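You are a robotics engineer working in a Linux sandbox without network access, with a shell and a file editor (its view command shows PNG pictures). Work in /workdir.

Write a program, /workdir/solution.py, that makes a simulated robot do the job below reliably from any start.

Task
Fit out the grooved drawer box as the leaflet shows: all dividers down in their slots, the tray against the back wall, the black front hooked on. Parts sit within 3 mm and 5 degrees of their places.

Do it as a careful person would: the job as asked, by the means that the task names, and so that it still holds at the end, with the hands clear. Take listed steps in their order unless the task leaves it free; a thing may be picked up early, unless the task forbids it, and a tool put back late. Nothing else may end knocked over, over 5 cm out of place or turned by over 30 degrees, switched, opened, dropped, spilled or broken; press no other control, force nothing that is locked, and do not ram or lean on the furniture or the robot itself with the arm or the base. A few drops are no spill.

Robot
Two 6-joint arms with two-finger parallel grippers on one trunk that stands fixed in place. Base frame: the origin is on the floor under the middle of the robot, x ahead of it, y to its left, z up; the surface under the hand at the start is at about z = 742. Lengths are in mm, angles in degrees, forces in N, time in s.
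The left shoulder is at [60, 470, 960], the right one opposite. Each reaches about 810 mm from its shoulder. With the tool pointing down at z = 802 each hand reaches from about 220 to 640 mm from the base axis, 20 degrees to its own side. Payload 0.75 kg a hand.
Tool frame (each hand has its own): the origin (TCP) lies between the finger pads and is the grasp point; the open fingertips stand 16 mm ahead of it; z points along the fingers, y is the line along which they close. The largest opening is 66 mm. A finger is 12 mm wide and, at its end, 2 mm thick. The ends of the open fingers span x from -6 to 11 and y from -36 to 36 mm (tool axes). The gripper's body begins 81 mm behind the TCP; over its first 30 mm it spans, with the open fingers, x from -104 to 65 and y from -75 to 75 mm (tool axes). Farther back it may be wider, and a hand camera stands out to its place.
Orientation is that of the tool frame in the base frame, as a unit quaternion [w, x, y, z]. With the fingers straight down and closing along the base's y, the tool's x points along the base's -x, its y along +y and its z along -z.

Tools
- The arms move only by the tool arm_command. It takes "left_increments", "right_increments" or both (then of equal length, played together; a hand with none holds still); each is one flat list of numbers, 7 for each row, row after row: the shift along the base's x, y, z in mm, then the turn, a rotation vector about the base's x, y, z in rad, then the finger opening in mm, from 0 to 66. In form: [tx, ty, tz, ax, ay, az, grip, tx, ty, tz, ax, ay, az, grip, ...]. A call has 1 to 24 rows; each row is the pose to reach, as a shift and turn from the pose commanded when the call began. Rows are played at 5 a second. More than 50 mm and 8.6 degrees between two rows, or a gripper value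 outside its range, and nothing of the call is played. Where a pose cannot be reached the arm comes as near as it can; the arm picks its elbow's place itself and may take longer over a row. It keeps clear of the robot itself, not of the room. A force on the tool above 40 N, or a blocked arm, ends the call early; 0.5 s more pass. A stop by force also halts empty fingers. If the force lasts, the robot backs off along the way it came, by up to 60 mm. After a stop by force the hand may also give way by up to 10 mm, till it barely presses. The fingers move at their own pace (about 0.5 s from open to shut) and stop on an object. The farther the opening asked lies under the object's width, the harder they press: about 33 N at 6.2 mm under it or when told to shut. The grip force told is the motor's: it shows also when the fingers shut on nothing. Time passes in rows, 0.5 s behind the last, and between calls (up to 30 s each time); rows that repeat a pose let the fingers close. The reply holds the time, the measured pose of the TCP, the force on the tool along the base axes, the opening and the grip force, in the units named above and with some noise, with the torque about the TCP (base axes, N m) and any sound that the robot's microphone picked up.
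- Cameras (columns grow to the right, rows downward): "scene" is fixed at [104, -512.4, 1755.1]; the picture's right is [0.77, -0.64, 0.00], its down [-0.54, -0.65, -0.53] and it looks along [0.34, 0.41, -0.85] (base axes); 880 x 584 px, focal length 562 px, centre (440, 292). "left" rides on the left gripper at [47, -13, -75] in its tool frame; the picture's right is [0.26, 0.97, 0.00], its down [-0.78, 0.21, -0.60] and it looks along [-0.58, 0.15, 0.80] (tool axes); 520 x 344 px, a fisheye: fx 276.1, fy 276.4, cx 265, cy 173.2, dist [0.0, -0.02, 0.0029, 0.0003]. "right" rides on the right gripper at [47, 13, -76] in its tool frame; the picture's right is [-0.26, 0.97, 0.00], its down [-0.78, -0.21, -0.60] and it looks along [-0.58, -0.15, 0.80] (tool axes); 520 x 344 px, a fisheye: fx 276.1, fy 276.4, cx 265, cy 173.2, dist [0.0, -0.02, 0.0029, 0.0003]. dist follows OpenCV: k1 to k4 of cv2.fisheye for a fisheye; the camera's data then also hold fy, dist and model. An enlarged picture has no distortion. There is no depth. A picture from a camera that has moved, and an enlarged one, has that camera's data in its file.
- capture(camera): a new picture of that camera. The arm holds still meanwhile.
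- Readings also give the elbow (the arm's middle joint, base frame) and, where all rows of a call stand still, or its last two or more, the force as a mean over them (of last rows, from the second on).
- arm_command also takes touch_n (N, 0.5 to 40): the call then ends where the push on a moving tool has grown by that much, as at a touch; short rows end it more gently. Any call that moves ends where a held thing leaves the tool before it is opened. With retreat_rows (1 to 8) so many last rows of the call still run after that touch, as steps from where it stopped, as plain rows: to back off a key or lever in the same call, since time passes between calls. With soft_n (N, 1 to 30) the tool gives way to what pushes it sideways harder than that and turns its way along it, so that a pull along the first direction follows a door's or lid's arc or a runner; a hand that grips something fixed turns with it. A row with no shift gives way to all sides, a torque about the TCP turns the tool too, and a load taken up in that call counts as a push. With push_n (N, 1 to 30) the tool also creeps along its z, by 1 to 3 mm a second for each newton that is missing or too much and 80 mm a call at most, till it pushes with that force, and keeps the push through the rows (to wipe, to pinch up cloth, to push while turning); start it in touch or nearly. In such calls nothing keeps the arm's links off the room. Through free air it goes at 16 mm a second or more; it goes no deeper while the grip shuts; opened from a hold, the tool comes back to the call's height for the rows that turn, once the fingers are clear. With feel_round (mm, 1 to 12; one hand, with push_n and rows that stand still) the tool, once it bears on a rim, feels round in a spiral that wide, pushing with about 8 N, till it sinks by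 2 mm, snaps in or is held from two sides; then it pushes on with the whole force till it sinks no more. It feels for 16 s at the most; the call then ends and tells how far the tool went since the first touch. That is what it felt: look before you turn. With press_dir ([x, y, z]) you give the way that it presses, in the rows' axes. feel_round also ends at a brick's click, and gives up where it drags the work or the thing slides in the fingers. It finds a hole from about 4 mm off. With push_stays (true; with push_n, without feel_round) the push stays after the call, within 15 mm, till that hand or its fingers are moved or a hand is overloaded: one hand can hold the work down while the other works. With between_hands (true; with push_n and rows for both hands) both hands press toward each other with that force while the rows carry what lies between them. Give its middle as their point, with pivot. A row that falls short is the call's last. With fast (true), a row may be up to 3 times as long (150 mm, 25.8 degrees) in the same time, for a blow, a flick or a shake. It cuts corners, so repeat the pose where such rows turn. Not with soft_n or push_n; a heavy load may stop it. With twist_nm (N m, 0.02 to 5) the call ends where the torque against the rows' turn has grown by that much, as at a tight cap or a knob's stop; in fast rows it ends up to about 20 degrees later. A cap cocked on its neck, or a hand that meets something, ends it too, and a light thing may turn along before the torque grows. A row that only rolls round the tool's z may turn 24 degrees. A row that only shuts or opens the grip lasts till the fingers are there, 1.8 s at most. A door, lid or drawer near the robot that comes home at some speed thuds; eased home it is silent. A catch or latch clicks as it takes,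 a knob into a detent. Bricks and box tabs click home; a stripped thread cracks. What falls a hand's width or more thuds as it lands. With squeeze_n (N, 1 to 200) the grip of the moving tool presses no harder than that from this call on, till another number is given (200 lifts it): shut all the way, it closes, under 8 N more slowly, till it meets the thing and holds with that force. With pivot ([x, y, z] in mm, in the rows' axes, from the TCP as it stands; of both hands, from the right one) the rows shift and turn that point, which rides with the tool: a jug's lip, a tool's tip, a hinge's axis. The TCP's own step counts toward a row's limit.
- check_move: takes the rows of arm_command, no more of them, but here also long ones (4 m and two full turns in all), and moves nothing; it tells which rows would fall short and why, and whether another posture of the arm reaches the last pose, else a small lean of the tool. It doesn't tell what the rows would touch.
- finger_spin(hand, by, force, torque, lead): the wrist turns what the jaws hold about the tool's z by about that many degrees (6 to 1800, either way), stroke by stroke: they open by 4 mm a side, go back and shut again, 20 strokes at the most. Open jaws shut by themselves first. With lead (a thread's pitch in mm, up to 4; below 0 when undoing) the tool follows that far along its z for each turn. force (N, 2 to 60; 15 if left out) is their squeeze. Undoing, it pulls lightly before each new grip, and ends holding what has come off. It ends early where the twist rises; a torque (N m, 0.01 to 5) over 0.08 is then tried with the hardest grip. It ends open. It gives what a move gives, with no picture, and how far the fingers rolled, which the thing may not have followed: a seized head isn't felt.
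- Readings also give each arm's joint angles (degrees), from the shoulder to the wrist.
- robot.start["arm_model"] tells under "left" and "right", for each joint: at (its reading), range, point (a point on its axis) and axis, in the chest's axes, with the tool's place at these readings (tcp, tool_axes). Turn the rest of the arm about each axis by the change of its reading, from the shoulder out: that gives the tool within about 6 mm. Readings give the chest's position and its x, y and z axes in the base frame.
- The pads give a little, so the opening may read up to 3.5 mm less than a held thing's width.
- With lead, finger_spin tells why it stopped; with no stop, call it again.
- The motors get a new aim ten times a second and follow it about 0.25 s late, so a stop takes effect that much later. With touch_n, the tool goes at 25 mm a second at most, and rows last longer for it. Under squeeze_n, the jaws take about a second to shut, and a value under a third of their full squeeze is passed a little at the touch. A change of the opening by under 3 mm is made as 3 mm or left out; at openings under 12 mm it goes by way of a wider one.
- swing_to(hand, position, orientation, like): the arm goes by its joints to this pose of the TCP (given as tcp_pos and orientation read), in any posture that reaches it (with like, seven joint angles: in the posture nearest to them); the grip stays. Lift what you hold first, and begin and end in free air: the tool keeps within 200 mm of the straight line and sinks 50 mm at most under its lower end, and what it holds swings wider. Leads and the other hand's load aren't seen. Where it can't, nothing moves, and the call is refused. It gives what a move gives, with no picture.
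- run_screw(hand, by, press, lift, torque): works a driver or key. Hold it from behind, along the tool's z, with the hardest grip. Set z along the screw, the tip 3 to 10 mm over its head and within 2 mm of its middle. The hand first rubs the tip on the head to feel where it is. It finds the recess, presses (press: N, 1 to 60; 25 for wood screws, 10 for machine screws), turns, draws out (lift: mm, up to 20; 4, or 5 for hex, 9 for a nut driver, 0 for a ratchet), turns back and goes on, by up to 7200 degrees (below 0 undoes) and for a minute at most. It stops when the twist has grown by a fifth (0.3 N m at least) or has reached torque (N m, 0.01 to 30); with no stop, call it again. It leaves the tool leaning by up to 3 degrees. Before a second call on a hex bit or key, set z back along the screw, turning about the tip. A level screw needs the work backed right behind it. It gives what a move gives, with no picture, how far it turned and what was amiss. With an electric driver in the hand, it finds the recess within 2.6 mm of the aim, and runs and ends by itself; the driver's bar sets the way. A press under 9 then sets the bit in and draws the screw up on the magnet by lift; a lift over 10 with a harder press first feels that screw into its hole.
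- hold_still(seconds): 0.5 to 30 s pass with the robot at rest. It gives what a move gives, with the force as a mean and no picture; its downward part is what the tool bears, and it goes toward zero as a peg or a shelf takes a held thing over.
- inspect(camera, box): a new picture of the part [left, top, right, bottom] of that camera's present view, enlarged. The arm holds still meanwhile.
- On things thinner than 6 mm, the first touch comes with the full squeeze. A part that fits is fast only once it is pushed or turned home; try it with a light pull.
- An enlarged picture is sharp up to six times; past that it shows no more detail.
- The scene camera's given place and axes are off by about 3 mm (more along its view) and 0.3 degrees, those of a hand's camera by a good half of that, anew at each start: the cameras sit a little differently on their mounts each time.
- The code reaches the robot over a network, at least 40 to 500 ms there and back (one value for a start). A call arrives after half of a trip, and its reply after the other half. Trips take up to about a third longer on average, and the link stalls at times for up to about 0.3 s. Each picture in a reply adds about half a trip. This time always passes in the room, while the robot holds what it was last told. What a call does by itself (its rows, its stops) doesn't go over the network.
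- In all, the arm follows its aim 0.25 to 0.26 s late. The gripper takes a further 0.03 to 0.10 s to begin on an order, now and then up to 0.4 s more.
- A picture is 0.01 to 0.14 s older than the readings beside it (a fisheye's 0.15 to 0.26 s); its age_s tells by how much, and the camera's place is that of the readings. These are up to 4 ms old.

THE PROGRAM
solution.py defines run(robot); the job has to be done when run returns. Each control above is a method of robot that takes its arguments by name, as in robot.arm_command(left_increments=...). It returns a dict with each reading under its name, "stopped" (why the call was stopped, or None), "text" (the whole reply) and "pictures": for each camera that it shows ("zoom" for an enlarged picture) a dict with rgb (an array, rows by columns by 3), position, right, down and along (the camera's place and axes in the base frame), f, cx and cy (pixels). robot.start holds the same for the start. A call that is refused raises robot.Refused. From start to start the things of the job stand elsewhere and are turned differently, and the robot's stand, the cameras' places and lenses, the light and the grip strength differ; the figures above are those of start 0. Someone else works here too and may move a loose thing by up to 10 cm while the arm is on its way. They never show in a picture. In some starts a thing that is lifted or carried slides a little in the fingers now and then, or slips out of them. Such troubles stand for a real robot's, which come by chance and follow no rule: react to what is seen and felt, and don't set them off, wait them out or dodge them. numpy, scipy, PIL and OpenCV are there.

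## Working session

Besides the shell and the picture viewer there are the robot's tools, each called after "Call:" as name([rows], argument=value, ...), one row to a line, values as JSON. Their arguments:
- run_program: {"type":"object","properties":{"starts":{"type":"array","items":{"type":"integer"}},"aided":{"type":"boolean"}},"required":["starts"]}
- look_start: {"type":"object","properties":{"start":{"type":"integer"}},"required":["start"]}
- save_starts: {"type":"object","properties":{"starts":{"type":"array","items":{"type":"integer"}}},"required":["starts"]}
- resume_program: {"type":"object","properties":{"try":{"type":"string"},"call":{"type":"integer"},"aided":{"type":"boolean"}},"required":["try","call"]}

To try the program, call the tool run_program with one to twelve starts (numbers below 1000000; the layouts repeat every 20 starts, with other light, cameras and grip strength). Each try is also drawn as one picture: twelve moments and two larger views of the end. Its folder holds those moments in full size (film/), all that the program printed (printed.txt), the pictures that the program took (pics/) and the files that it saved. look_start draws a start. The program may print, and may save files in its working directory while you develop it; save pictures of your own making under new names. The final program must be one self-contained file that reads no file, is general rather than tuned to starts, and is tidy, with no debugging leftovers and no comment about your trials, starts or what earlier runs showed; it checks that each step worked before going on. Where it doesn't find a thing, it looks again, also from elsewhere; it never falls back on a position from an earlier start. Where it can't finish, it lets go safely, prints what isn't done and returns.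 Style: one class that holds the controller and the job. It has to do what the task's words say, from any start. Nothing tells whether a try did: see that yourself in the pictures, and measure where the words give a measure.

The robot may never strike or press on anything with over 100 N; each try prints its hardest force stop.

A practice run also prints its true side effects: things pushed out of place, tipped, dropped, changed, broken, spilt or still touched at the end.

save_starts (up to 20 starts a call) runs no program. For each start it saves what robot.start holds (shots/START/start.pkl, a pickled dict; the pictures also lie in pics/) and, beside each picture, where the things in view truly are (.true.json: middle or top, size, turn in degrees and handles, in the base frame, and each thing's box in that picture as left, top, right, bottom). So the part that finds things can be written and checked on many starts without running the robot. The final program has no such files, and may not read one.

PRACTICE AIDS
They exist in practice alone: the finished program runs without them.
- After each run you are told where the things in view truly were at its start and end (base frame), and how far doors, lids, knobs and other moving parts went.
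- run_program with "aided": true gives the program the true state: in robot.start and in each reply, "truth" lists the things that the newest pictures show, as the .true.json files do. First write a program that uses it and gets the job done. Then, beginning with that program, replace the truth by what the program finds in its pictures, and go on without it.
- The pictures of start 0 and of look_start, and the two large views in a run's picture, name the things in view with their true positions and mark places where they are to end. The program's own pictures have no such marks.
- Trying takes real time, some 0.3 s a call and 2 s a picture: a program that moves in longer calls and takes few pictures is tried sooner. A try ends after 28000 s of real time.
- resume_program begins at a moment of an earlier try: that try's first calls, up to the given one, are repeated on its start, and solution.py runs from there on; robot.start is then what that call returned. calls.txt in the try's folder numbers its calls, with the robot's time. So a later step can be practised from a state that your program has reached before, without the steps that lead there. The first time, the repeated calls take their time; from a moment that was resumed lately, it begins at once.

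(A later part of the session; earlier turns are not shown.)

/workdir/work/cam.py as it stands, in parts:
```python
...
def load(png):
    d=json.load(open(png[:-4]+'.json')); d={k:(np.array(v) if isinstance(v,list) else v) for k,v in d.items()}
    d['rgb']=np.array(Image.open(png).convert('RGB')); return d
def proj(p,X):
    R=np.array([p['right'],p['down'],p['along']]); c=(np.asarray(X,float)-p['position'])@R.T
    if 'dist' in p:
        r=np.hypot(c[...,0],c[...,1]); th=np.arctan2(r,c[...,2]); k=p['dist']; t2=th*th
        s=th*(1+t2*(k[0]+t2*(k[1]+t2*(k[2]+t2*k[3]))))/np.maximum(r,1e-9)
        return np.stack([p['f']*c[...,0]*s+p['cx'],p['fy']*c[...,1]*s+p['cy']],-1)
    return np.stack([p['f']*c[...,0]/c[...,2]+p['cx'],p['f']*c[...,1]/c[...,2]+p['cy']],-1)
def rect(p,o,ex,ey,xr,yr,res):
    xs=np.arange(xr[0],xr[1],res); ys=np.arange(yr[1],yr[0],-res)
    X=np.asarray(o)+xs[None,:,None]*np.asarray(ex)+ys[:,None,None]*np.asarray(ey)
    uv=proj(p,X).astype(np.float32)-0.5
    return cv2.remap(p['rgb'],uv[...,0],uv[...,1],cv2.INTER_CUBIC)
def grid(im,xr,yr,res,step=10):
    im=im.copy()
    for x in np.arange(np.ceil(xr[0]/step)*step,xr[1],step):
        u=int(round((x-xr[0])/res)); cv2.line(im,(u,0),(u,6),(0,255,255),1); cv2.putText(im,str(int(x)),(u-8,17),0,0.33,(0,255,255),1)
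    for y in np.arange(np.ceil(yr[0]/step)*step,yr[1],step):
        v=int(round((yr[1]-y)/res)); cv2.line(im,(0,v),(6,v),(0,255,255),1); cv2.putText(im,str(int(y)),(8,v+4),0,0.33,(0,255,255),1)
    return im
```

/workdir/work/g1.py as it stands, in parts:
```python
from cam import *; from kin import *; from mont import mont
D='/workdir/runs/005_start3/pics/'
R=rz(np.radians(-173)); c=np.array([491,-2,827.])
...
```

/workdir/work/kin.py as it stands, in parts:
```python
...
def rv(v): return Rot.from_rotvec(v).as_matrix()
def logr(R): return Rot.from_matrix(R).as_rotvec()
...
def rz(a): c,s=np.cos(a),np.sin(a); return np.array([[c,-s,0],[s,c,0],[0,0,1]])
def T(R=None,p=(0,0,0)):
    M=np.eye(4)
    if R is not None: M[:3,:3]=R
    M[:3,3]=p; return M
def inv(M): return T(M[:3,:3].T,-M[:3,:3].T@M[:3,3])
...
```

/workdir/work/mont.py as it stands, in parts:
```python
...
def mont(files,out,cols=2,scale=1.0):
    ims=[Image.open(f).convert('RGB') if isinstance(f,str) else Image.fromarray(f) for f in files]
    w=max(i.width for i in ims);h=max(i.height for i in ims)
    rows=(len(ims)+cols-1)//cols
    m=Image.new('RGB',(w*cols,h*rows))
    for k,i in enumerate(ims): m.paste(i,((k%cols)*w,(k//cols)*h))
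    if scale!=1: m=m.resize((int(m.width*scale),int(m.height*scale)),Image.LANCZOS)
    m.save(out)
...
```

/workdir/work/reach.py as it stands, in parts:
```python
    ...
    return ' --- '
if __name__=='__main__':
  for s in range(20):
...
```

View /workdir/work/v.png

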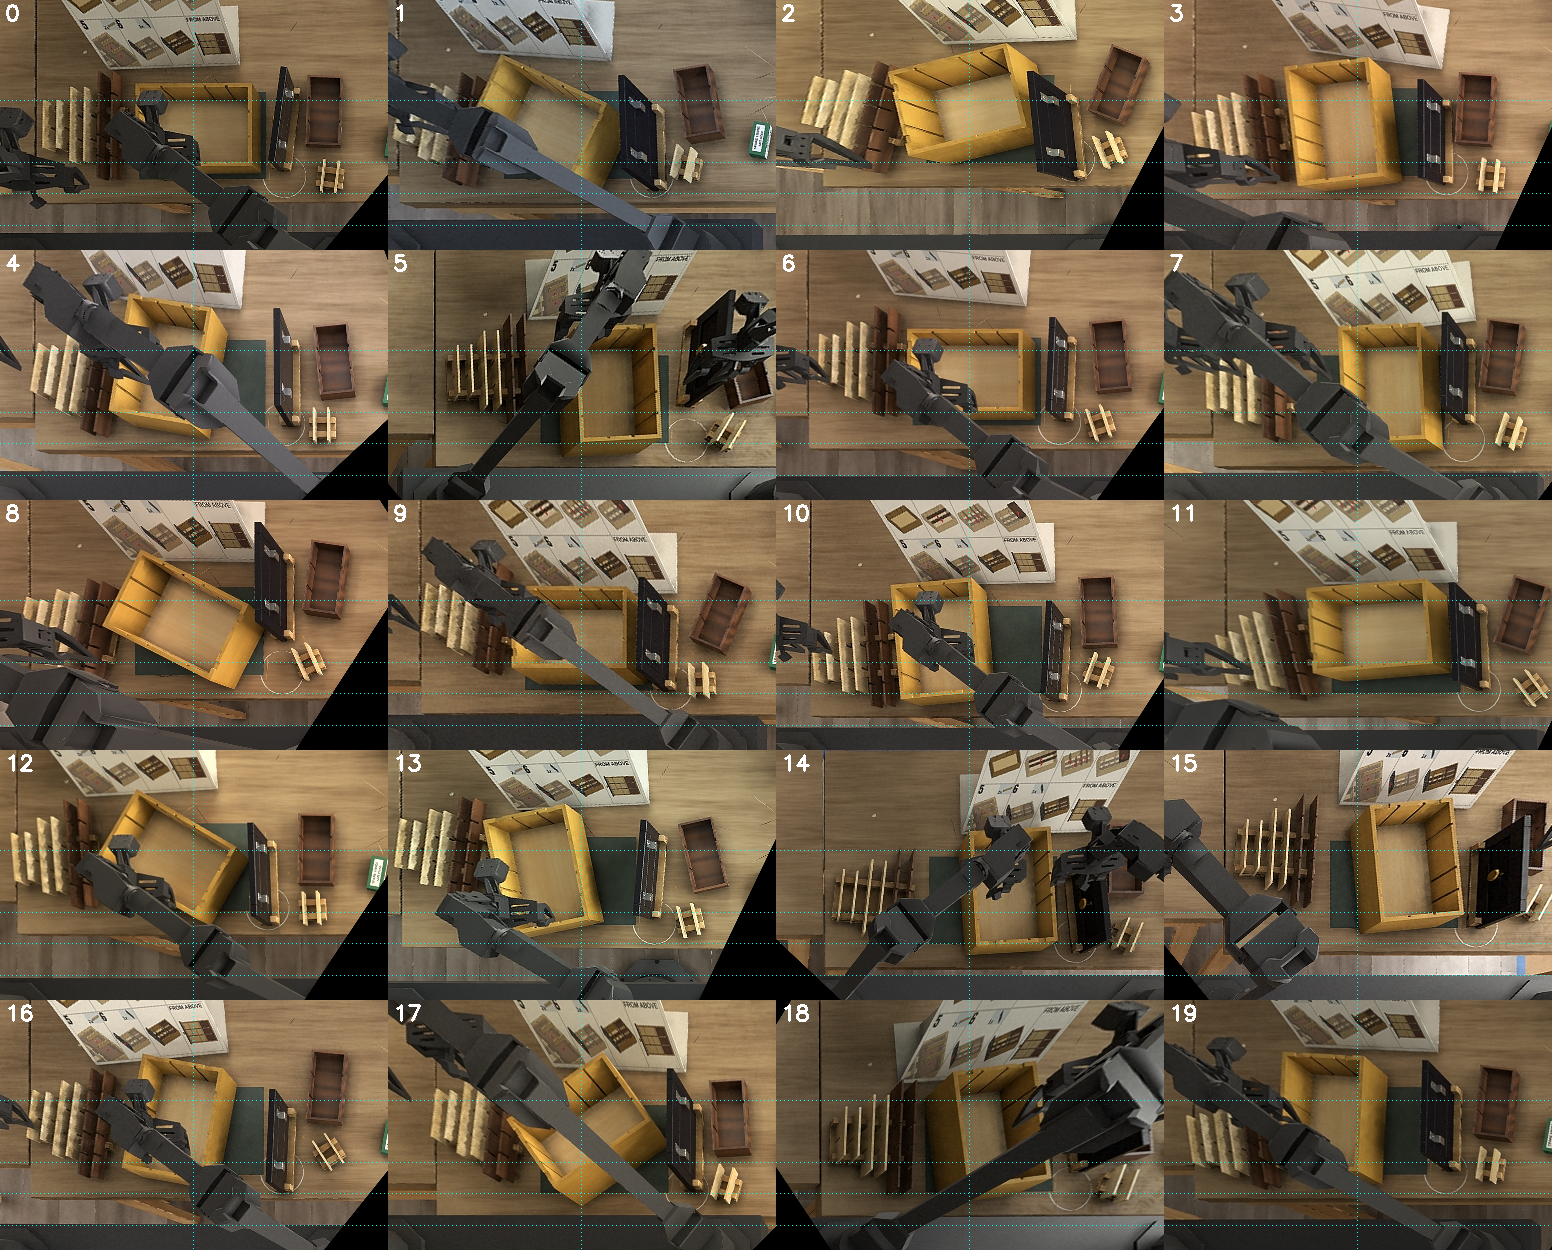

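```bash
cd /workdir/work; cat > vis.py <<'EOF'
import numpy as np, cv2
from kin import *

def expm(xi,about=np.zeros(3)):
    R=rv(xi[3:]); return T(R,about-R@about+xi[:3])
def apply(M,P): return P@M[:3,:3].T+M[:3,3]

class Shape:
    def __init__(self,solids,cuts=(),step=7.0,skip=None):
        self.solids=np.array(solids,float).reshape(-1,3,2)
        cuts=np.array(cuts,float).reshape(-1,3,2)
        both=np.concatenate([self.solids,cuts])
        ticks=[np.unique(both[:,a]) for a in range(3)]
        mid=np.stack(np.meshgrid(*[(t[1:]+t[:-1])/2 for t in ticks],indexing='ij'),-1)[...,None,:]
        inside=lambda b:((mid>b[:,:,0])&(mid<b[:,:,1])).all(-1).any(-1)
        full=np.pad(inside(self.solids)&~inside(cuts),1).astype(int)
        P,D,E=[],[],[]
        for a in range(3):
            b,c=[k for k in range(3) if k!=a]
            f=full.transpose(a,b,c)
            crease=(f[:,1:,1:]+f[:,:-1,1:]+f[:,1:,:-1]+f[:,:-1,:-1])%2
            for j,k in zip(*np.nonzero(crease.any(0))):
                ends=ticks[a][np.nonzero(np.diff(crease[:,j,k]))[0]]
                for lo,hi in ends.reshape(-1,2):
                    if hi-lo<4.5: continue
                    n=max(1,int((hi-lo-3)/step+0.5))
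                    p=np.zeros((n,3)); p[:,a]=lo+1.5+(np.arange(n)+.5)*(hi-lo-3)/n; p[:,b]=ticks[b][j]; p[:,c]=ticks[c][k]
                    P.append(p); D.append(np.tile(np.eye(3)[a]*min((hi-lo-3)/n,step)/2,(n,1))); E+= [len(P)-1]*n
        self.P,self.D,self.E=np.concatenate(P),np.concatenate(D),np.array(E)

def hidden(eye,P,M,solids,grow=-0.15):
    e=apply(inv(M),eye); p=apply(inv(M),P)
    d=e-p; d[np.abs(d)<1e-9]=1e-9
    lo=(solids[None,:,:,0]-grow-p[:,None])/d[:,None]; hi=(solids[None,:,:,1]+grow-p[:,None])/d[:,None]
    t0=np.minimum(lo,hi).max(-1); t1=np.maximum(lo,hi).min(-1)
    return ((t1>t0)&(t1>0)&(t0<1)).any(-1)

class View:
    def __init__(self,pic):
        self.rgb=pic['rgb']; self.f=pic['f']; self.c=np.array([pic['cx'],pic['cy']])-0.5
        R=np.array([pic['right'],pic['down'],pic['along']]).T
        self.told=T(Rot.from_matrix(R).as_matrix(),pic['position']); self.pose=self.told.copy()
        self.img=cv2.GaussianBlur(np.log(self.rgb.astype(np.float32)+25),(0,0),0.9)
        self.size=np.array(self.rgb.shape[1::-1]); self._dt=None
    def pix(self,P):
        c=apply(inv(self.pose),P); return c[...,:2]/np.maximum(c[...,2:],1)*self.f+self.c
    def inside(self,u,m=4): return ((u>m)&(u<self.size-1-m)).all(-1)
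    def dt(self):
        if self._dt is None:
            gx=cv2.Sobel(self.img,cv2.CV_32F,1,0)/8; gy=cv2.Sobel(self.img,cv2.CV_32F,0,1)/8
            xx,yy,xy=[cv2.GaussianBlur(a.sum(-1),(0,0),0.8) for a in (gx*gx,gy*gy,gx*gy)]
            ang=0.5*np.arctan2(2*xy,xx-yy); mag=np.sqrt(np.hypot(xx-yy,2*xy))
            low=max(0.012,2.5*np.median(mag))
            e=cv2.Canny((mag*np.cos(ang)*1e4).astype(np.int16),(mag*np.sin(ang)*1e4).astype(np.int16),low*1e4,low*1.8e4,L2gradient=True)>0
            self.edges=e
            self._dt=np.stack([cv2.distanceTransform((~(e&(np.abs(np.sin(ang-k*np.pi/12))<0.26))).astype(np.uint8),cv2.DIST_L2,3) for k in range(12)])
        return self._dt
    def normals(self,P,D):
        t=self.pix(P+D)-self.pix(P-D); L=np.linalg.norm(t,axis=-1,keepdims=True)+1e-9
        return np.stack([-t[:,1],t[:,0]],-1)/L,t/2
    def peaks(self,P,D,reach):
        u=self.pix(P); n,t=self.normals(P,D); o=np.arange(-reach-2,reach+3)
        g=(u[:,None,None]+o[None,:,None,None]*n[:,None,None]+np.linspace(-.8,.8,5)[None,None,:,None]*t[:,None,None]).astype(np.float32)
        prof=cv2.remap(self.img,g.reshape(len(P),-1,2),None,cv2.INTER_LINEAR,borderMode=cv2.BORDER_REPLICATE).reshape(len(P),len(o),5,3).mean(2)
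        m=np.linalg.norm(prof[:,2:]-prof[:,:-2],axis=-1)/2
        a,b,c=m[:,:-2],m[:,1:-1],m[:,2:]
        top=(b>a)&(b>=c)
        off=o[2:-2]+np.where(top,0.5*(a-c)/np.minimum(a-2*b+c,-1e-9),0)
        return u,n,off,np.where(top,b,0)

def visible(view,shape,M,others=()):
    P=apply(M,shape.P); eye=view.pose[:3,3]
    ok=view.inside(view.pix(P))&(apply(inv(view.pose),P)[:,2]>30)
    idx=np.nonzero(ok)[0]
    idx=idx[~hidden(eye,P[idx],M,shape.solids)]
    for s,N in others: idx=idx[~hidden(eye,P[idx],N,s)]
    return idx

def search(view,P,D,axes,about,rng,n0=3000,px_end=1.2,n=300,rounds=14):
    """axes: k x 6 twists (world, about a point), one sigma each. Returns the best motion of the points."""
    dt=view.dt()
    if len(P)>260: k=rng.choice(len(P),260,replace=False); P,D=P[k],D[k]
    nn,_=view.normals(P,D); b=np.round(np.arctan2(nn[:,1],nn[:,0])/(np.pi/12)).astype(int)%12
    C=inv(view.pose); Q=(P-about).astype(np.float32)
    def pixels(z):
        xi=z@axes; R=(C[:3,:3]@Rot.from_rotvec(xi[:,3:]).as_matrix()).astype(np.float32); t=apply(C,about+xi[:,:3]).astype(np.float32)
        c=Q@R.transpose(0,2,1)+t[:,None]
        return c[...,:2]/np.maximum(c[...,2:],1)*view.f+view.c
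    def dist(z):
        u=np.rint(pixels(z)).astype(int); ok=view.inside(u,0); u=np.clip(u,0,view.size-1)
        return np.where(ok,dt[b,u[...,1],u[...,0]],99)
    k=len(axes); J=((pixels(np.eye(k)*0.1)-pixels(np.zeros((1,k))))*nn).sum(-1)*10
    H=J@J.T/len(P); w,V=np.linalg.eigh(H); px=np.sqrt(w)
    s=max(px_end*1.5,np.exp(np.log(np.maximum(px,1)[-3:]).mean())*0.25)
    z=rng.normal(size=(n0,k)); z[0]=0; d=dist(z)
    for r,sig in enumerate(np.geomspace(s,px_end,rounds)):
        sc=(1/(1+(d/sig)**2)).mean(1)-0.004*(z*z).sum(1)
        keep=np.argsort(-sc)[:max(8,int(60*0.82**r))]; z,d=z[keep],d[keep]
        new=z[rng.integers(len(z),size=n)]+(rng.normal(size=(n,k))*np.minimum(0.5,sig/np.maximum(px,1e-6))*rng.uniform(.2,1,(n,1)))@V.T
        z,d=np.concatenate([z,new]),np.concatenate([d,dist(new)])
    sc=(1/(1+(d/px_end)**2)).mean(1); i=np.argmax(sc-0.004*(z*z).sum(1))
    return expm(z[i]@axes,about),sc[i]

def rows(view,P,D,about,reach,sig):
    u,n,off,m=view.peaks(P,D,reach)
    w=m/(m+0.03)*(m>0.008)/(1+(off/sig)**2)**2
    k=w.argmax(1); i=np.arange(len(P)); r=off[i,k]; w=w[i,k]
    c=apply(inv(view.pose),P)
    g=np.concatenate([n,-(n*c[:,:2]).sum(1,keepdims=True)/c[:,2:]],1)*view.f/c[:,2:]@view.pose[:3,:3].T
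    return np.concatenate([g,np.cross(P-about,g)],1),r,w

def refine(view,items,prior,about,sigs=(3,2,1.4,1,1,1)):
    """moves all points together; returns the motion"""
    P=np.concatenate([p for p,d in items]); D=np.concatenate([d for p,d in items]); M=np.eye(4)
    for sig in sigs:
        J,r,w=rows(view,apply(M,P),D@M[:3,:3].T,about,int(2.5*sig+1),sig)
        x=np.r_[apply(M,about)-about,logr(M[:3,:3])]
        H=(J.T*w)@J+np.diag(1/prior**2)
        M=expm(np.linalg.solve(H,J.T@(w*r)-x/prior**2),about)@M
    return M,r,w,H

def draw(view,items,scale=1,col=(0,255,255)):
    im=cv2.resize(view.rgb,None,fx=scale,fy=scale,interpolation=cv2.INTER_CUBIC)
    for P,D in items:
        for a,b in zip((view.pix(P-D*.4)+.5)*scale-.5,(view.pix(P+D*.4)+.5)*scale-.5):
            cv2.line(im,tuple(np.rint(a*16).astype(int)),tuple(np.rint(b*16).astype(int)),col,1,cv2.LINE_AA,4)
    return im

V=110/3
def slot(u,w=7): return [u-w/2,u+w/2]
FL=6
BOX=Shape([[-172,172,-122,122,0,FL],[-172,-160,-122,122,0,85],[160,172,-122,122,0,85],[-172,172,-122,-110,0,85],[-172,172,110,122,0,85]],
  [[-165,165,*slot(v),FL,85] for v in (-V,V)]+[[*slot(u),0,115,FL,85] for u in (-96,32,96)]+[[*slot(u),-115,0,FL,85] for u in (-32,32,96)]+[[-172,-160,*slot(v,22),81,85] for v in (-75,75)])
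LONG=Shape([[-164,164,-3,3,0,42]],[[*slot(u),-3,3,21,42] for u in (-96,-32,32,96)])
CROSS=Shape([[-114,114,-3,3,0,42]],[[*slot(v),-3,3,0,21] for v in (-V,V)])
SHORT=Shape([[-73.5,73.5,-3,3,0,42]])
SMALL=Shape([[-50.5,50.5,-3,3,0,26]],step=5)
TRAY=Shape([[-55,55,-108.5,108.5,0,4],[-55,-47,-108.5,108.5,0,30],[47,55,-108.5,108.5,0,30],[-55,55,-108.5,-101.5,0,30],[-55,55,101.5,108.5,0,30]],[[-51.5,51.5,*slot(v),4,30] for v in (-34,34)])
FRONT=Shape([[-8,8,-135,135,0,115]])
def pts(view,shape,M,others=()):
    i=visible(view,shape,M,others); return apply(M,shape.P[i]),shape.D[i]@M[:3,:3].T
def edge_report(view,shape,M,others=(),reach=8,minn=3):
    i=visible(view,shape,M,others); P=apply(M,shape.P[i]); D=shape.D[i]@M[:3,:3].T
    J,r,w=rows(view,P,D,M[:3,3],reach,reach/2); g=J[:,:3]@M[:3,:3]
    for e in np.unique(shape.E[i]):
        k=shape.E[i]==e
        if k.sum()<minn: continue
        a=np.abs(shape.D[i][k][0]).argmax(); p=shape.P[i][k].mean(0); gm=g[k].mean(0); n=np.linalg.norm(gm)
        print('xyz'[a],p.round(1),k.sum(),'dir',(gm/n).round(2),'off %.2f sd %.2f w %.2f'%(np.median(r[k])/n,r[k].std()/n,w[k].mean()))
EOF
cat > g3.py <<'EOF'
from cam import load; from vis import *; from mont import mont
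import time
np.set_printoptions(suppress=True,linewidth=200)
D='/workdir/runs/005_start3/pics/'; rng=np.random.default_rng(0)
v=View(load(D+'004_zoom.png')); M=T(rz(np.radians(-173)),[491,-2,742])
t=time.time()
P,Dd=pts(v,BOX,M); ax=np.diag([6,6,3,0.005,0.005,0.02])
S,sc=search(v,P,Dd,ax,M[:3,3],rng); M=S@M; print(sc,time.time()-t)
S,r,w,H=refine(v,[pts(v,BOX,M)],np.array([10,10,10,.1,.1,.1]),M[:3,3]); M=S@M; print(M[:3,3],np.degrees(logr(M[:3,:3]@rz(np.radians(173)))),w.mean(),time.time()-t)
edge_report(v,BOX,M,minn=6)
mont([draw(v,[pts(v,BOX,M)]),(v.edges*255).astype(np.uint8)],'v.png',2)
EOF
python3 g3.py
```

```text
0.830637 0.27858400344848633
[494.91988952  -1.29540062 742.87612545] [ 0.08937097 -0.06111183 -0.41169858] 0.6449698294993422 0.2970764636993408
x [   0. -122.   85.] 49 dir [ 0.   -0.69  0.72] off -0.09 sd 0.04 w 0.91
x [ -97.8 -110.     6. ] 17 dir [-0.   -0.73  0.68] off 1.08 sd 0.08 w 0.53
x [   0. -110.    6.] 8 dir [ 0.   -0.73  0.68] off 1.06 sd 0.04 w 0.54
x [  64. -110.    6.] 8 dir [-0.   -0.73  0.68] off 1.03 sd 0.07 w 0.53
x [ -97.8 -110.    85. ] 17 dir [-0.   -0.7   0.72] off 0.07 sd 0.06 w 0.78
x [   0. -110.   85.] 8 dir [ 0.   -0.7   0.72] off 0.01 sd 0.03 w 0.82
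x [  64. -110.   85.] 8 dir [ 0.   -0.7   0.72] off 0.01 sd 0.03 w 0.80
x [ 129.8 -110.    85. ] 8 dir [-0.   -0.7   0.72] off 0.15 sd 0.09 w 0.75
x [-129.8  110.    85. ] 8 dir [-0.   -0.8   0.59] off -0.07 sd 0.02 w 0.92
x [-32. 110.  85.] 17 dir [ 0.   -0.8   0.59] off -0.17 sd 0.06 w 0.69
x [ 64. 110.  85.] 8 dir [ 0.   -0.8   0.59] off -0.22 sd 0.05 w 0.64
x [129.8 110.   85. ] 8 dir [-0.   -0.8   0.59] off -0.17 sd 0.02 w 0.72
x [-27.8 122.    0. ] 41 dir [ 0.   -0.84  0.54] off -0.02 sd 0.08 w 0.88
x [  0. 122.  85.] 49 dir [ 0.   -0.81  0.59] off 0.25 sd 0.11 w 0.72
y [-172.    0.   85.] 18 dir [ 0.79 -0.   -0.61] off 0.01 sd 0.05 w 0.85
y [-160.   -75.1    6. ] 10 dir [ 0.83 -0.   -0.57] off -0.93 sd 0.08 w 0.63
y [-160.   -0.    6.] 9 dir [ 0.83  0.   -0.57] off -1.04 sd 0.05 w 0.61
y [-160.   -0.   85.] 9 dir [ 0.8  0.  -0.6] off 0.13 sd 0.22 w 0.69
y [160.  -75.1  85. ] 10 dir [ 0.95  0.   -0.31] off -0.03 sd 0.02 w 0.84
y [160.  -0.  85.] 9 dir [ 0.95  0.   -0.31] off -0.02 sd 0.09 w 0.80
y [160.   75.1  85. ] 10 dir [ 0.95  0.   -0.31] off 0.07 sd 0.03 w 0.82
y [172.  -17.7   0. ] 29 dir [ 0.96  0.   -0.27] off -0.03 sd 0.04 w 0.83
y [172.   0.  85.] 34 dir [ 0.95  0.   -0.3 ] off -0.02 sd 0.05 w 0.76
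z [-172.   122.    42.5] 12 dir [-0.68  0.73 -0.  ] off 0.06 sd 0.03 w 0.90
z [-160.  -110.    45.5] 11 dir [-0.81  0.59  0.  ] off -0.17 sd 0.08 w 0.81
z [-160.   -40.2   45.5] 11 dir [-0.78  0.63  0.  ] off -0.03 sd 0.09 w 0.92
z [-160.   -33.2   45.5] 11 dir [-0.78  0.63  0.  ] off -0.10 sd 0.10 w 0.92
z [-160.    33.2   45.5] 11 dir [-0.74  0.67  0.  ] off 0.46 sd 0.05 w 0.86
z [-160.    40.2   45.5] 11 dir [-0.74  0.67  0.  ] off 0.17 sd 0.10 w 0.92
z [ -35.5 -110.    45.5] 11 dir [-0.87  0.5   0.  ] off -0.05 sd 0.07 w 0.93
z [ -28.5 -110.    45.5] 11 dir [-0.87  0.49  0.  ] off -0.03 sd 0.04 w 0.89
z [  28.5 -110.    45.5] 11 dir [-0.9   0.44  0.  ] off -0.02 sd 0.03 w 0.94
z [  35.5 -110.    45.5] 11 dir [-0.9   0.43  0.  ] off -0.01 sd 0.04 w 0.89
z [  92.5 -110.    45.5] 11 dir [-0.93  0.38  0.  ] off -0.00 sd 0.03 w 0.93
z [  99.5 -110.    45.5] 11 dir [-0.93  0.37  0.  ] off -0.00 sd 0.02 w 0.89
z [ 172.  -122.    42.5] 12 dir [-0.96  0.29 -0.  ] off 0.08 sd 0.05 w 0.73
z [172. 122.  63.] 6 dir [-0.92  0.4   0.  ] off 0.01 sd 0.03 w 0.62
```

View /workdir/work/v.png

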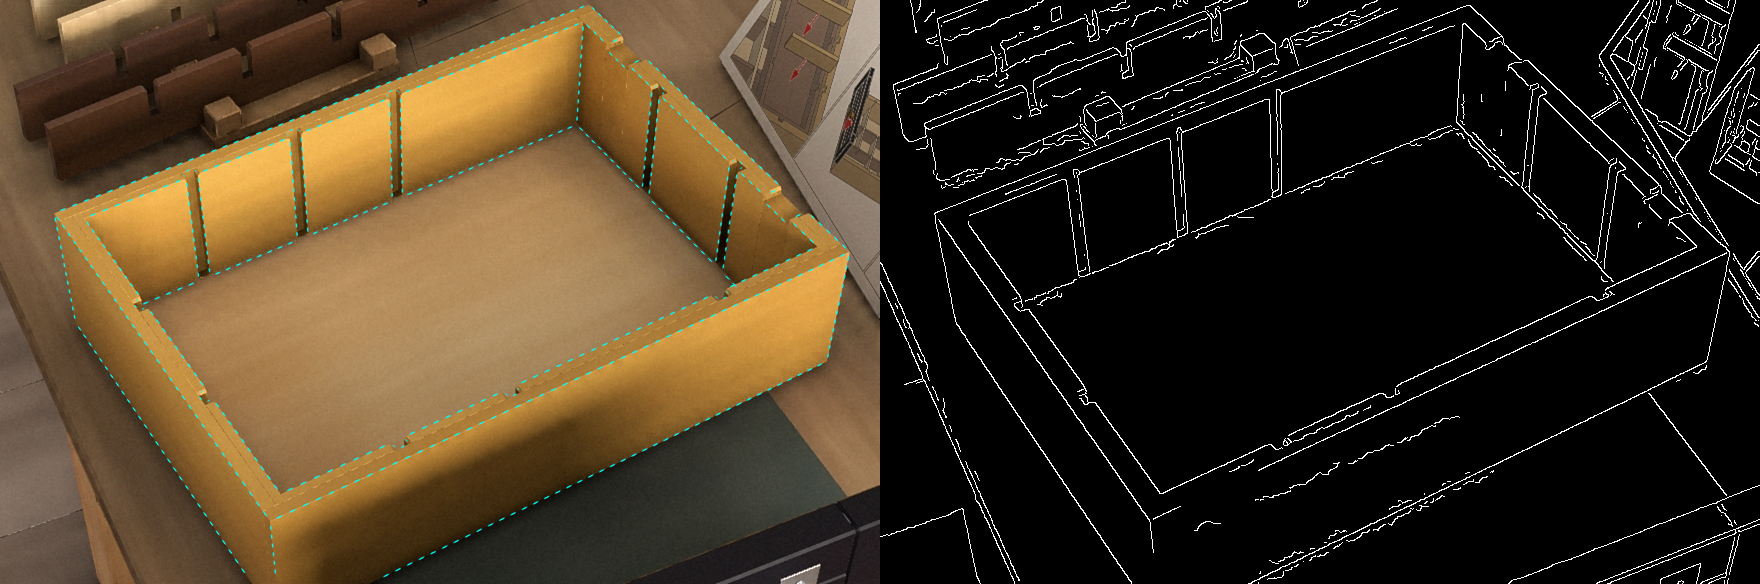

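```bash
cd /workdir/work; sed -i 's/^FL=6/FL=8/' vis.py; cat > g4.py <<'EOF'
from cam import *; from vis import *; from mont import mont
np.set_printoptions(suppress=True,linewidth=200)
D='/workdir/runs/005_start3/pics/'; rng=np.random.default_rng(0)
def fit(f,shape,M,ax=[6,6,1,0.003,0.003,0.02],pr=[10,10,3,.01,.01,.1]):
    p=load(f); v=View(p)
    S,sc=search(v,*pts(v,shape,M),np.diag(ax),M[:3,3],rng); M=S@M
    S,r,w,H=refine(v,[pts(v,shape,M)],np.array(pr),M[:3,3]); M=S@M; print(f[-12:],sc,w.mean(),M[:3,3].round(1),np.degrees(logr(M[:3,:3])).round(2))
    return p,v,M
if __name__=='__main__':
    ims=[]
    p,v,M=fit(D+'009_zoom.png',TRAY,T(rz(np.radians(-93)),[558,-384,740])); edge_report(v,TRAY,M,minn=4,reach=12)
    xr=(-120,120); yr=(-70,70); ims.append(grid(rect(p,M[:3,3]+30*M[:3,2],M[:3,1],-M[:3,0],xr,yr,0.3),xr,yr,0.3))
    p,v,M=fit(D+'010_zoom.png',FRONT,T(rz(np.radians(-90)),[457,-275,748])); edge_report(v,FRONT,M,minn=2,reach=12)
    xr=(-140,140); yr=(-20,140)
    ims.append(grid(rect(p,M[:3,3]+8*M[:3,0],M[:3,1],M[:3,2],xr,yr,0.35),xr,yr,0.35))
    ims.append(draw(v,[pts(v,FRONT,M)]))
    p,v,M=fit(D+'011_zoom.png',SMALL,T(rz(np.radians(-6)),[349,-450,748])); edge_report(v,SMALL,M,minn=2)
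    xr=(-60,60); yr=(-25,45)
    ims.append(grid(rect(p,M[:3,3]-3*M[:3,1],M[:3,0],M[:3,2],xr,yr,0.15),xr,yr,0.15,5))
    mont(ims,'v.png',2)
EOF
python3 g4.py
```

```text
009_zoom.png 0.7218009 0.5364537284578906 [ 561.9 -383.2  739.4] [  0.25   0.15 -93.5 ]
x [  -3.6 -108.5    0. ] 14 dir [ 0.   -0.95 -0.3 ] off 0.06 sd 0.03 w 0.80
x [   0.  -108.5   30. ] 15 dir [ 0.   -0.95 -0.31] off -0.02 sd 0.03 w 0.86
x [   0.  -101.5   30. ] 13 dir [ 0.   -0.95 -0.32] off 0.01 sd 0.03 w 0.88
x [ -3.5 101.5   4. ] 12 dir [ 0.   -0.87 -0.5 ] off -0.04 sd 0.21 w 0.52
x [  0.  101.5  30. ] 13 dir [ 0.   -0.86 -0.51] off -0.16 sd 0.05 w 0.91
x [ -3.6 108.5  30. ] 12 dir [ 0.   -0.86 -0.51] off 0.14 sd 0.04 w 0.71
y [-55.   -6.9  30. ] 29 dir [ 0.9  -0.   -0.44] off -0.02 sd 0.15 w 0.70
y [-47.  -66.1   4. ] 8 dir [ 0.9  -0.   -0.43] off -0.03 sd 0.02 w 0.86
y [-47.   0.   4.] 8 dir [ 0.9   0.   -0.43] off -0.04 sd 0.03 w 0.84
y [-47.   69.5   4. ] 9 dir [ 0.9  -0.   -0.43] off 0.01 sd 0.03 w 0.84
y [-47.  -69.5  30. ] 9 dir [ 0.9  -0.   -0.44] off 0.11 sd 0.01 w 0.79
y [-47.   0.  30.] 8 dir [ 0.9  -0.   -0.44] off 0.19 sd 0.06 w 0.72
y [-47.   69.5  30. ] 9 dir [ 0.9  -0.   -0.44] off 0.12 sd 0.05 w 0.79
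y [ 47.  -69.5  30. ] 9 dir [ 0.94 -0.   -0.35] off -0.11 sd 0.04 w 0.87
y [47.  0. 30.] 8 dir [ 0.94 -0.   -0.35] off -0.05 sd 0.08 w 0.83
y [47.  69.5 30. ] 9 dir [ 0.94 -0.   -0.35] off -0.07 sd 0.04 w 0.92
y [55.  13.8  0. ] 27 dir [ 0.94 -0.   -0.33] off -0.08 sd 0.06 w 0.65
y [55.  -3.5 30. ] 30 dir [ 0.94 -0.   -0.34] off 0.25 sd 0.05 w 0.73
z [ -55.  -108.5   15. ] 4 dir [ 0.55  0.83 -0.  ] off -0.08 sd 0.02 w 0.81
010_zoom.png 0.7613814 0.6414929702112756 [ 460.5 -275.3  749.4] [ -0.32  -0.1  -89.7 ]
x [   0. -135.    0.] 2 dir [ 0.   -0.98 -0.2 ] off -0.70 sd 0.06 w 0.66
x [   0. -135.  115.] 2 dir [ 0.   -0.97 -0.23] off 0.32 sd 0.02 w 0.84
x [  0. 135. 115.] 2 dir [-0.   -0.85 -0.52] off 0.93 sd 0.01 w 0.66
y [ -8.  -0. 115.] 38 dir [ 0.85  0.   -0.53] off -0.29 sd 0.09 w 0.83
y [ 8. -0.  0.] 38 dir [ 0.89  0.   -0.46] off 0.01 sd 0.45 w 0.81
y [  8.  -0. 115.] 38 dir [ 0.86  0.   -0.52] off 0.10 sd 0.01 w 0.93
z [  -8.  -135.    57.5] 16 dir [ 0.35  0.94 -0.  ] off -0.06 sd 0.07 w 0.84
z [   8.  -135.    57.5] 16 dir [ 0.36  0.93 -0.  ] off 0.08 sd 0.04 w 0.85
z [  8.  135.   57.5] 16 dir [0.71 0.7  0.  ] off -0.03 sd 0.03 w 0.92
011_zoom.png 0.7262084 0.5517874543026979 [ 353.4 -448.   744.4] [-0.04  0.06 -6.05]
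x [-0. -3.  0.] 20 dir [-0.   -0.95 -0.32] off -0.02 sd 0.42 w 0.68
x [-0. -3. 26.] 20 dir [-0.   -0.95 -0.33] off -0.24 sd 0.01 w 0.65
x [-0.  3. 26.] 20 dir [-0.   -0.94 -0.33] off 0.08 sd 0.03 w 0.90
z [-50.5  -3.   13. ] 5 dir [ 0.93 -0.37  0.  ] off 0.00 sd 0.04 w 0.92
z [-50.5   3.   13. ] 5 dir [ 0.93 -0.36  0.  ] off 0.01 sd 0.07 w 0.84
z [50.5 -3.  13. ] 5 dir [ 0.8  -0.61  0.  ] off -0.01 sd 0.00 w 0.92
```

View /workdir/work/v.png

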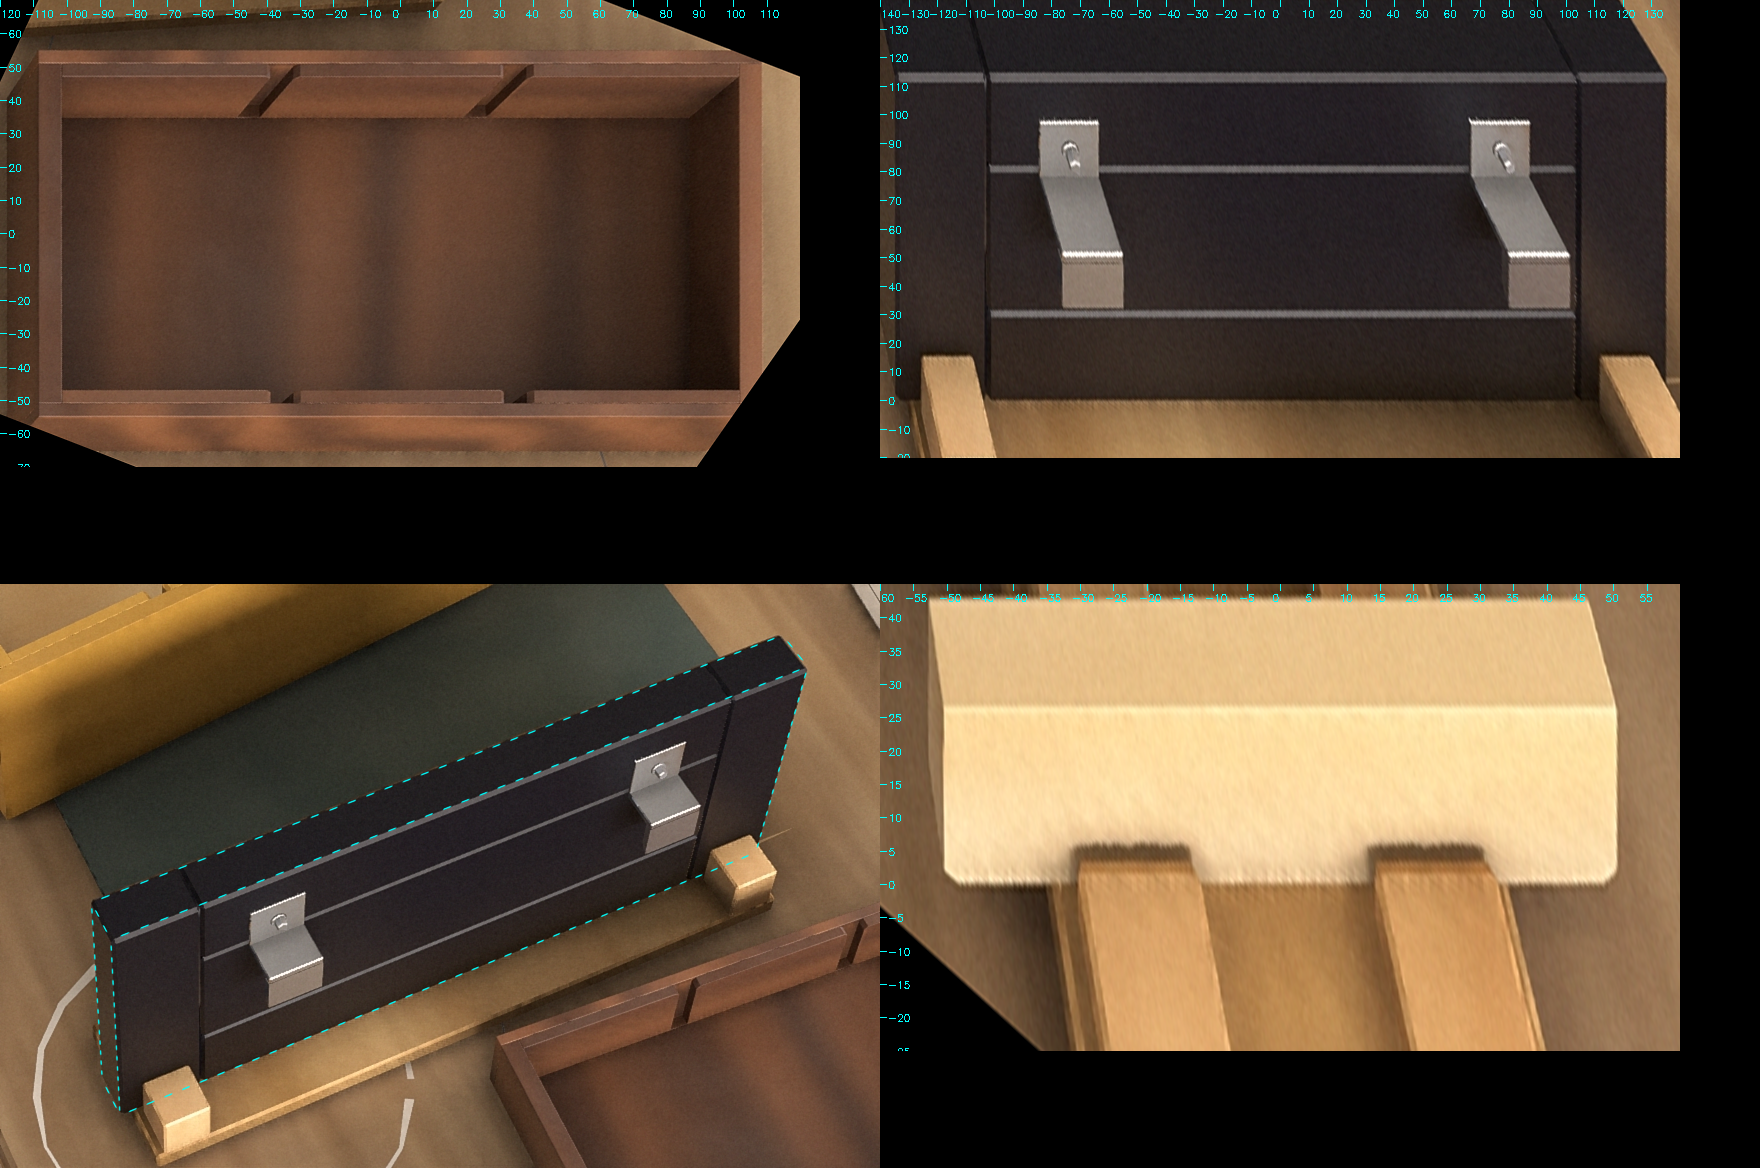

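```bash
cd /workdir/work; python3 - <<'EOF'
s=open('vis.py').read()
s=s.replace("for v in (-34,34)])","for v in (-35,35)])").replace("[-51.5,51.5,*slot","[-51,51,*slot")
s=s.replace("FRONT=Shape([[-8,8,-135,135,0,115]])","FRONT=Shape([[-8.3,8.3,-135,135,0,114.5]]+[b for v in (-75,75) for b in ([8.3,10,*slot(v,20),78,97],[8.3,24.5,*slot(v,20),76,78],[22.5,24.5,*slot(v,20),62,78])],step=5)")
s=s.replace("def pts(","""RACK=Shape([[-l/2,l/2,y-3,y+3,8,50] for l,y in zip((328,328,228,228,147,147),np.arange(6)*42-105)],[[*slot(u),-110,-50,29,50] for u in (-96,-32,32,96)])
def pts(""")
open('vis.py','w').write(s)
EOF
cat > g5.py <<'EOF'
from g4 import *
def handfit(f,items,pos=6,ang=0.06):
    p=load(f); v=View(p); eye=v.pose[:3,3].copy()
    for it in range(2):
        L=[pts(v,s,M,[(s2.solids,M2) for s2,M2 in items if s2 is not s]) for s,M in items]
        P=np.concatenate([a for a,b in L]); Dd=np.concatenate([b for a,b in L])
        S,sc=search(v,P,Dd,np.diag([pos]*3+[ang]*3)*(1 if it==0 else .3),eye,rng,n0=8000,rounds=24); v.pose=inv(S)@v.pose
    S,r,w,H=refine(v,[pts(v,s,M) for s,M in items],np.array([10,10,10,.1,.1,.1]),eye); v.pose=inv(S)@v.pose
    print(f[-12:],round(float(sc),2),w.mean().round(2),(v.pose[:3,3]-v.told[:3,3]).round(1),np.degrees(logr(v.pose[:3,:3]@v.told[:3,:3].T)).round(2))
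    for k,a in zip(('right','down','along'),v.pose[:3,:3].T): p[k]=a
    p['position']=v.pose[:3,3]
    return p,v
if __name__=='__main__':
    ims=[]
    p,v,M=fit(D+'010_zoom.png',FRONT,T(rz(np.radians(-90)),[457,-275,748])); edge_report(v,FRONT,M,minn=2,reach=8)
    MF=T(rz(np.radians(-90)),[457,-275,748]); MB=T(rz(np.radians(-173.4)),[491,-2,742]); MT=T(rz(np.radians(-93.4)),[558,-384,740])
    p,v=handfit(D+'032_zoom.png',[(FRONT,MF),(BOX,MB),(TRAY,MT)]); 
    S,r,w,H=refine(v,[pts(v,FRONT,MF)],np.array([3,3,3,.01,.01,.01]),MF[:3,3]); M=S@MF;edge_report(v,FRONT,M,minn=2,reach=5); ims.append(draw(v,[pts(v,FRONT,M)],1.5))
    MR=T(rz(np.radians(9)),[477.5,340.3,740])
    for k in (22,17):
        p,v=handfit(D+f'0{k}_zoom.png',[(RACK,MR)]); ims.append(draw(v,[pts(v,RACK,MR)],1.5))
    xr=(-80,80); yr=(-15,50)
    ims.append(np.vstack([grid(rect(p,apply(MR,np.array([0,y,8])),MR[:3,0],MR[:3,2],xr,yr,0.2),xr,yr,0.2,5) for y in (108,66)]))
    mont(ims,'v.png',2)
EOF
python3 g5.py
```

```text
010_zoom.png 0.7088787 0.6373213256115479 [ 460.7 -274.9  749.3] [ -0.39  -0.16 -89.7 ]
x [   0. -135.    0.] 3 dir [ 0.   -0.98 -0.2 ] off -0.46 sd 0.12 w 0.62
x [   0.  -135.   114.5] 3 dir [ 0.   -0.97 -0.23] off 0.37 sd 0.01 w 0.77
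x [ 15.4 -85.   76. ] 2 dir [-0.   -0.96 -0.28] off -1.30 sd 0.08 w 0.26
x [ 17.2 -85.   78. ] 2 dir [-0.   -0.96 -0.28] off -0.78 sd 0.04 w 0.53
x [ 17.2 -65.   78. ] 2 dir [-0.   -0.95 -0.3 ] off -1.10 sd 0.02 w 0.35
x [15.4 65.  76. ] 2 dir [ 0.   -0.9  -0.44] off -2.09 sd 0.08 w 0.10
x [17.2 65.  78. ] 2 dir [ 0.   -0.9  -0.44] off -1.25 sd 0.14 w 0.30
x [17.2 85.  78. ] 2 dir [ 0.   -0.89 -0.46] off -0.51 sd 1.29 w 0.15
x [  0.  135.  114.5] 3 dir [ 0.   -0.85 -0.52] off 0.76 sd 0.01 w 0.57
y [ -8.3  -0.  114.5] 53 dir [ 0.85 -0.   -0.53] off 0.07 sd 0.10 w 0.86
y [ 8.3 -0.   0. ] 53 dir [ 0.89 -0.   -0.46] off 0.02 sd 0.23 w 0.82
y [  8.3 -75.   97. ] 3 dir [ 0.86 -0.   -0.51] off -0.44 sd 0.01 w 0.78
y [ 8.3 75.  97. ] 3 dir [ 0.86 -0.   -0.51] off -0.46 sd 0.00 w 0.78
y [  8.3  -0.  114.5] 53 dir [ 0.86 -0.   -0.52] off -0.02 sd 0.01 w 0.93
y [ 10. -75.  78.] 3 dir [ 0.87 -0.   -0.5 ] off -0.02 sd 1.21 w 0.21
y [10. 75. 78.] 3 dir [ 0.87 -0.   -0.5 ] off 0.42 sd 1.00 w 0.28
y [ 10. -75.  97.] 3 dir [ 0.86 -0.   -0.51] off -0.98 sd 0.02 w 0.36
y [10. 75. 97.] 3 dir [ 0.86 -0.   -0.51] off -1.15 sd 0.46 w 0.29
y [ 24.5 -75.   62. ] 3 dir [ 0.88 -0.   -0.48] off -0.24 sd 0.01 w 0.82
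y [24.5 75.  62. ] 3 dir [ 0.88 -0.   -0.48] off -0.22 sd 0.01 w 0.82
y [ 24.5 -75.   78. ] 3 dir [ 0.87 -0.   -0.48] off -0.51 sd 0.01 w 0.69
y [24.5 75.  78. ] 3 dir [ 0.87 -0.   -0.48] off -0.44 sd 0.02 w 0.76
z [  -8.3 -135.    57.2] 22 dir [ 0.35  0.94 -0.  ] off -0.01 sd 0.06 w 0.84
z [   8.3 -135.    57.2] 22 dir [ 0.36  0.93 -0.  ] off -0.03 sd 0.03 w 0.86
z [  8.3 -85.   86.5] 4 dir [0.45 0.89 0.  ] off 0.52 sd 0.10 w 0.71
z [ 8.3 65.  86.5] 4 dir [ 0.65  0.76 -0.  ] off 0.63 sd 0.61 w 0.46
z [  8.3 135.   57.2] 22 dir [0.71 0.7  0.  ] off -0.04 sd 0.19 w 0.91
z [ 10.  -85.   87.5] 3 dir [0.45 0.89 0.  ] off -0.26 sd 0.12 w 0.87
z [ 10.  -65.   87.5] 3 dir [ 0.48  0.88 -0.  ] off 0.35 sd 0.04 w 0.82
z [10.  65.  87.5] 3 dir [0.65 0.76 0.  ] off 0.15 sd 0.06 w 0.91
z [10.  85.  87.5] 3 dir [0.67 0.74 0.  ] off 0.53 sd 0.06 w 0.71
z [ 22.5 -85.   69. ] 2 dir [ 0.46  0.89 -0.  ] off 0.94 sd 0.01 w 0.43
z [22.5 65.  69. ] 2 dir [0.66 0.75 0.  ] off 0.11 sd 0.20 w 0.72
z [ 24.5 -85.   70. ] 3 dir [0.46 0.89 0.  ] off 0.00 sd 0.00 w 0.94
z [ 24.5 -65.   70. ] 3 dir [0.49 0.87 0.  ] off 0.66 sd 0.02 w 0.62
z [24.5 65.  70. ] 3 dir [ 0.66  0.75 -0.  ] off 0.34 sd 0.03 w 0.83
z [24.5 85.  70. ] 3 dir [ 0.68  0.73 -0.  ] off 0.88 sd 0.02 w 0.47
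032_zoom.png 0.55 0.49 [-2.3  5.4 -2.6] [-3.2  -2.79  3.29]
x [ 17.2 -85.   78. ] 2 dir [-0.   -0.98  0.22] off -0.02 sd 0.02 w 0.83
x [ 15.4 -65.   76. ] 2 dir [ 0.   -0.99  0.14] off 0.08 sd 0.02 w 0.83
x [ 17.2 -65.   78. ] 2 dir [-0.   -0.99  0.14] off -0.10 sd 0.02 w 0.84
x [15.4 65.  76. ] 2 dir [-0.   -0.92 -0.39] off 0.05 sd 0.18 w 0.41
x [17.2 65.  78. ] 2 dir [-0.   -0.92 -0.39] off -0.59 sd 1.29 w 0.29
x [17.2 85.  78. ] 2 dir [-0.   -0.89 -0.46] off -1.64 sd 0.90 w 0.28
x [  0.  135.  114.5] 3 dir [ 0.   -0.75 -0.66] off 0.03 sd 0.02 w 0.95
y [ -8.3  12.6 114.5] 48 dir [ 1.   -0.   -0.02] off -0.02 sd 0.05 w 0.84
y [  8.3  15.1 114.5] 47 dir [ 1.   -0.    0.07] off 0.04 sd 0.28 w 0.83
y [ 10. -75.  97.] 3 dir [ 1.   -0.    0.07] off -0.42 sd 0.02 w 0.69
y [10. 75. 97.] 3 dir [ 1.   -0.    0.07] off 0.12 sd 0.14 w 0.91
y [ 24.5 -75.   78. ] 3 dir [ 0.99 -0.    0.13] off 0.51 sd 0.05 w 0.55
y [24.5 75.  78. ] 3 dir [ 0.99 -0.    0.13] off 1.22 sd 0.01 w 0.32
z [ -8.3 135.  107.9] 2 dir [ 1.    0.02 -0.  ] off -0.03 sd 0.03 w 0.84
z [ 10.  -65.   90.2] 2 dir [-0.9  -0.43  0.  ] off -0.04 sd 0.21 w 0.85
z [10.  65.  90.2] 2 dir [ 0.99 -0.15 -0.  ] off 0.49 sd 0.19 w 0.72
z [ 22.5 -65.   69. ] 2 dir [-0.76 -0.65  0.  ] off 0.05 sd 0.44 w 0.70
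z [22.5 65.  69. ] 2 dir [ 0.96 -0.27 -0.  ] off 0.30 sd 0.52 w 0.59
z [ 24.5 -65.   70. ] 3 dir [-0.73 -0.68  0.  ] off 0.57 sd 0.53 w 0.55
z [24.5 65.  70. ] 3 dir [ 0.96 -0.29 -0.  ] off 0.19 sd 0.70 w 0.43
022_zoom.png 0.61 0.56 [ 0.4  1.8 -1.5] [-0.7   0.15  2.05]
017_zoom.png 0.84 0.73 [0.4 3.1 0.2] [-0.86  0.75  1.97]
```

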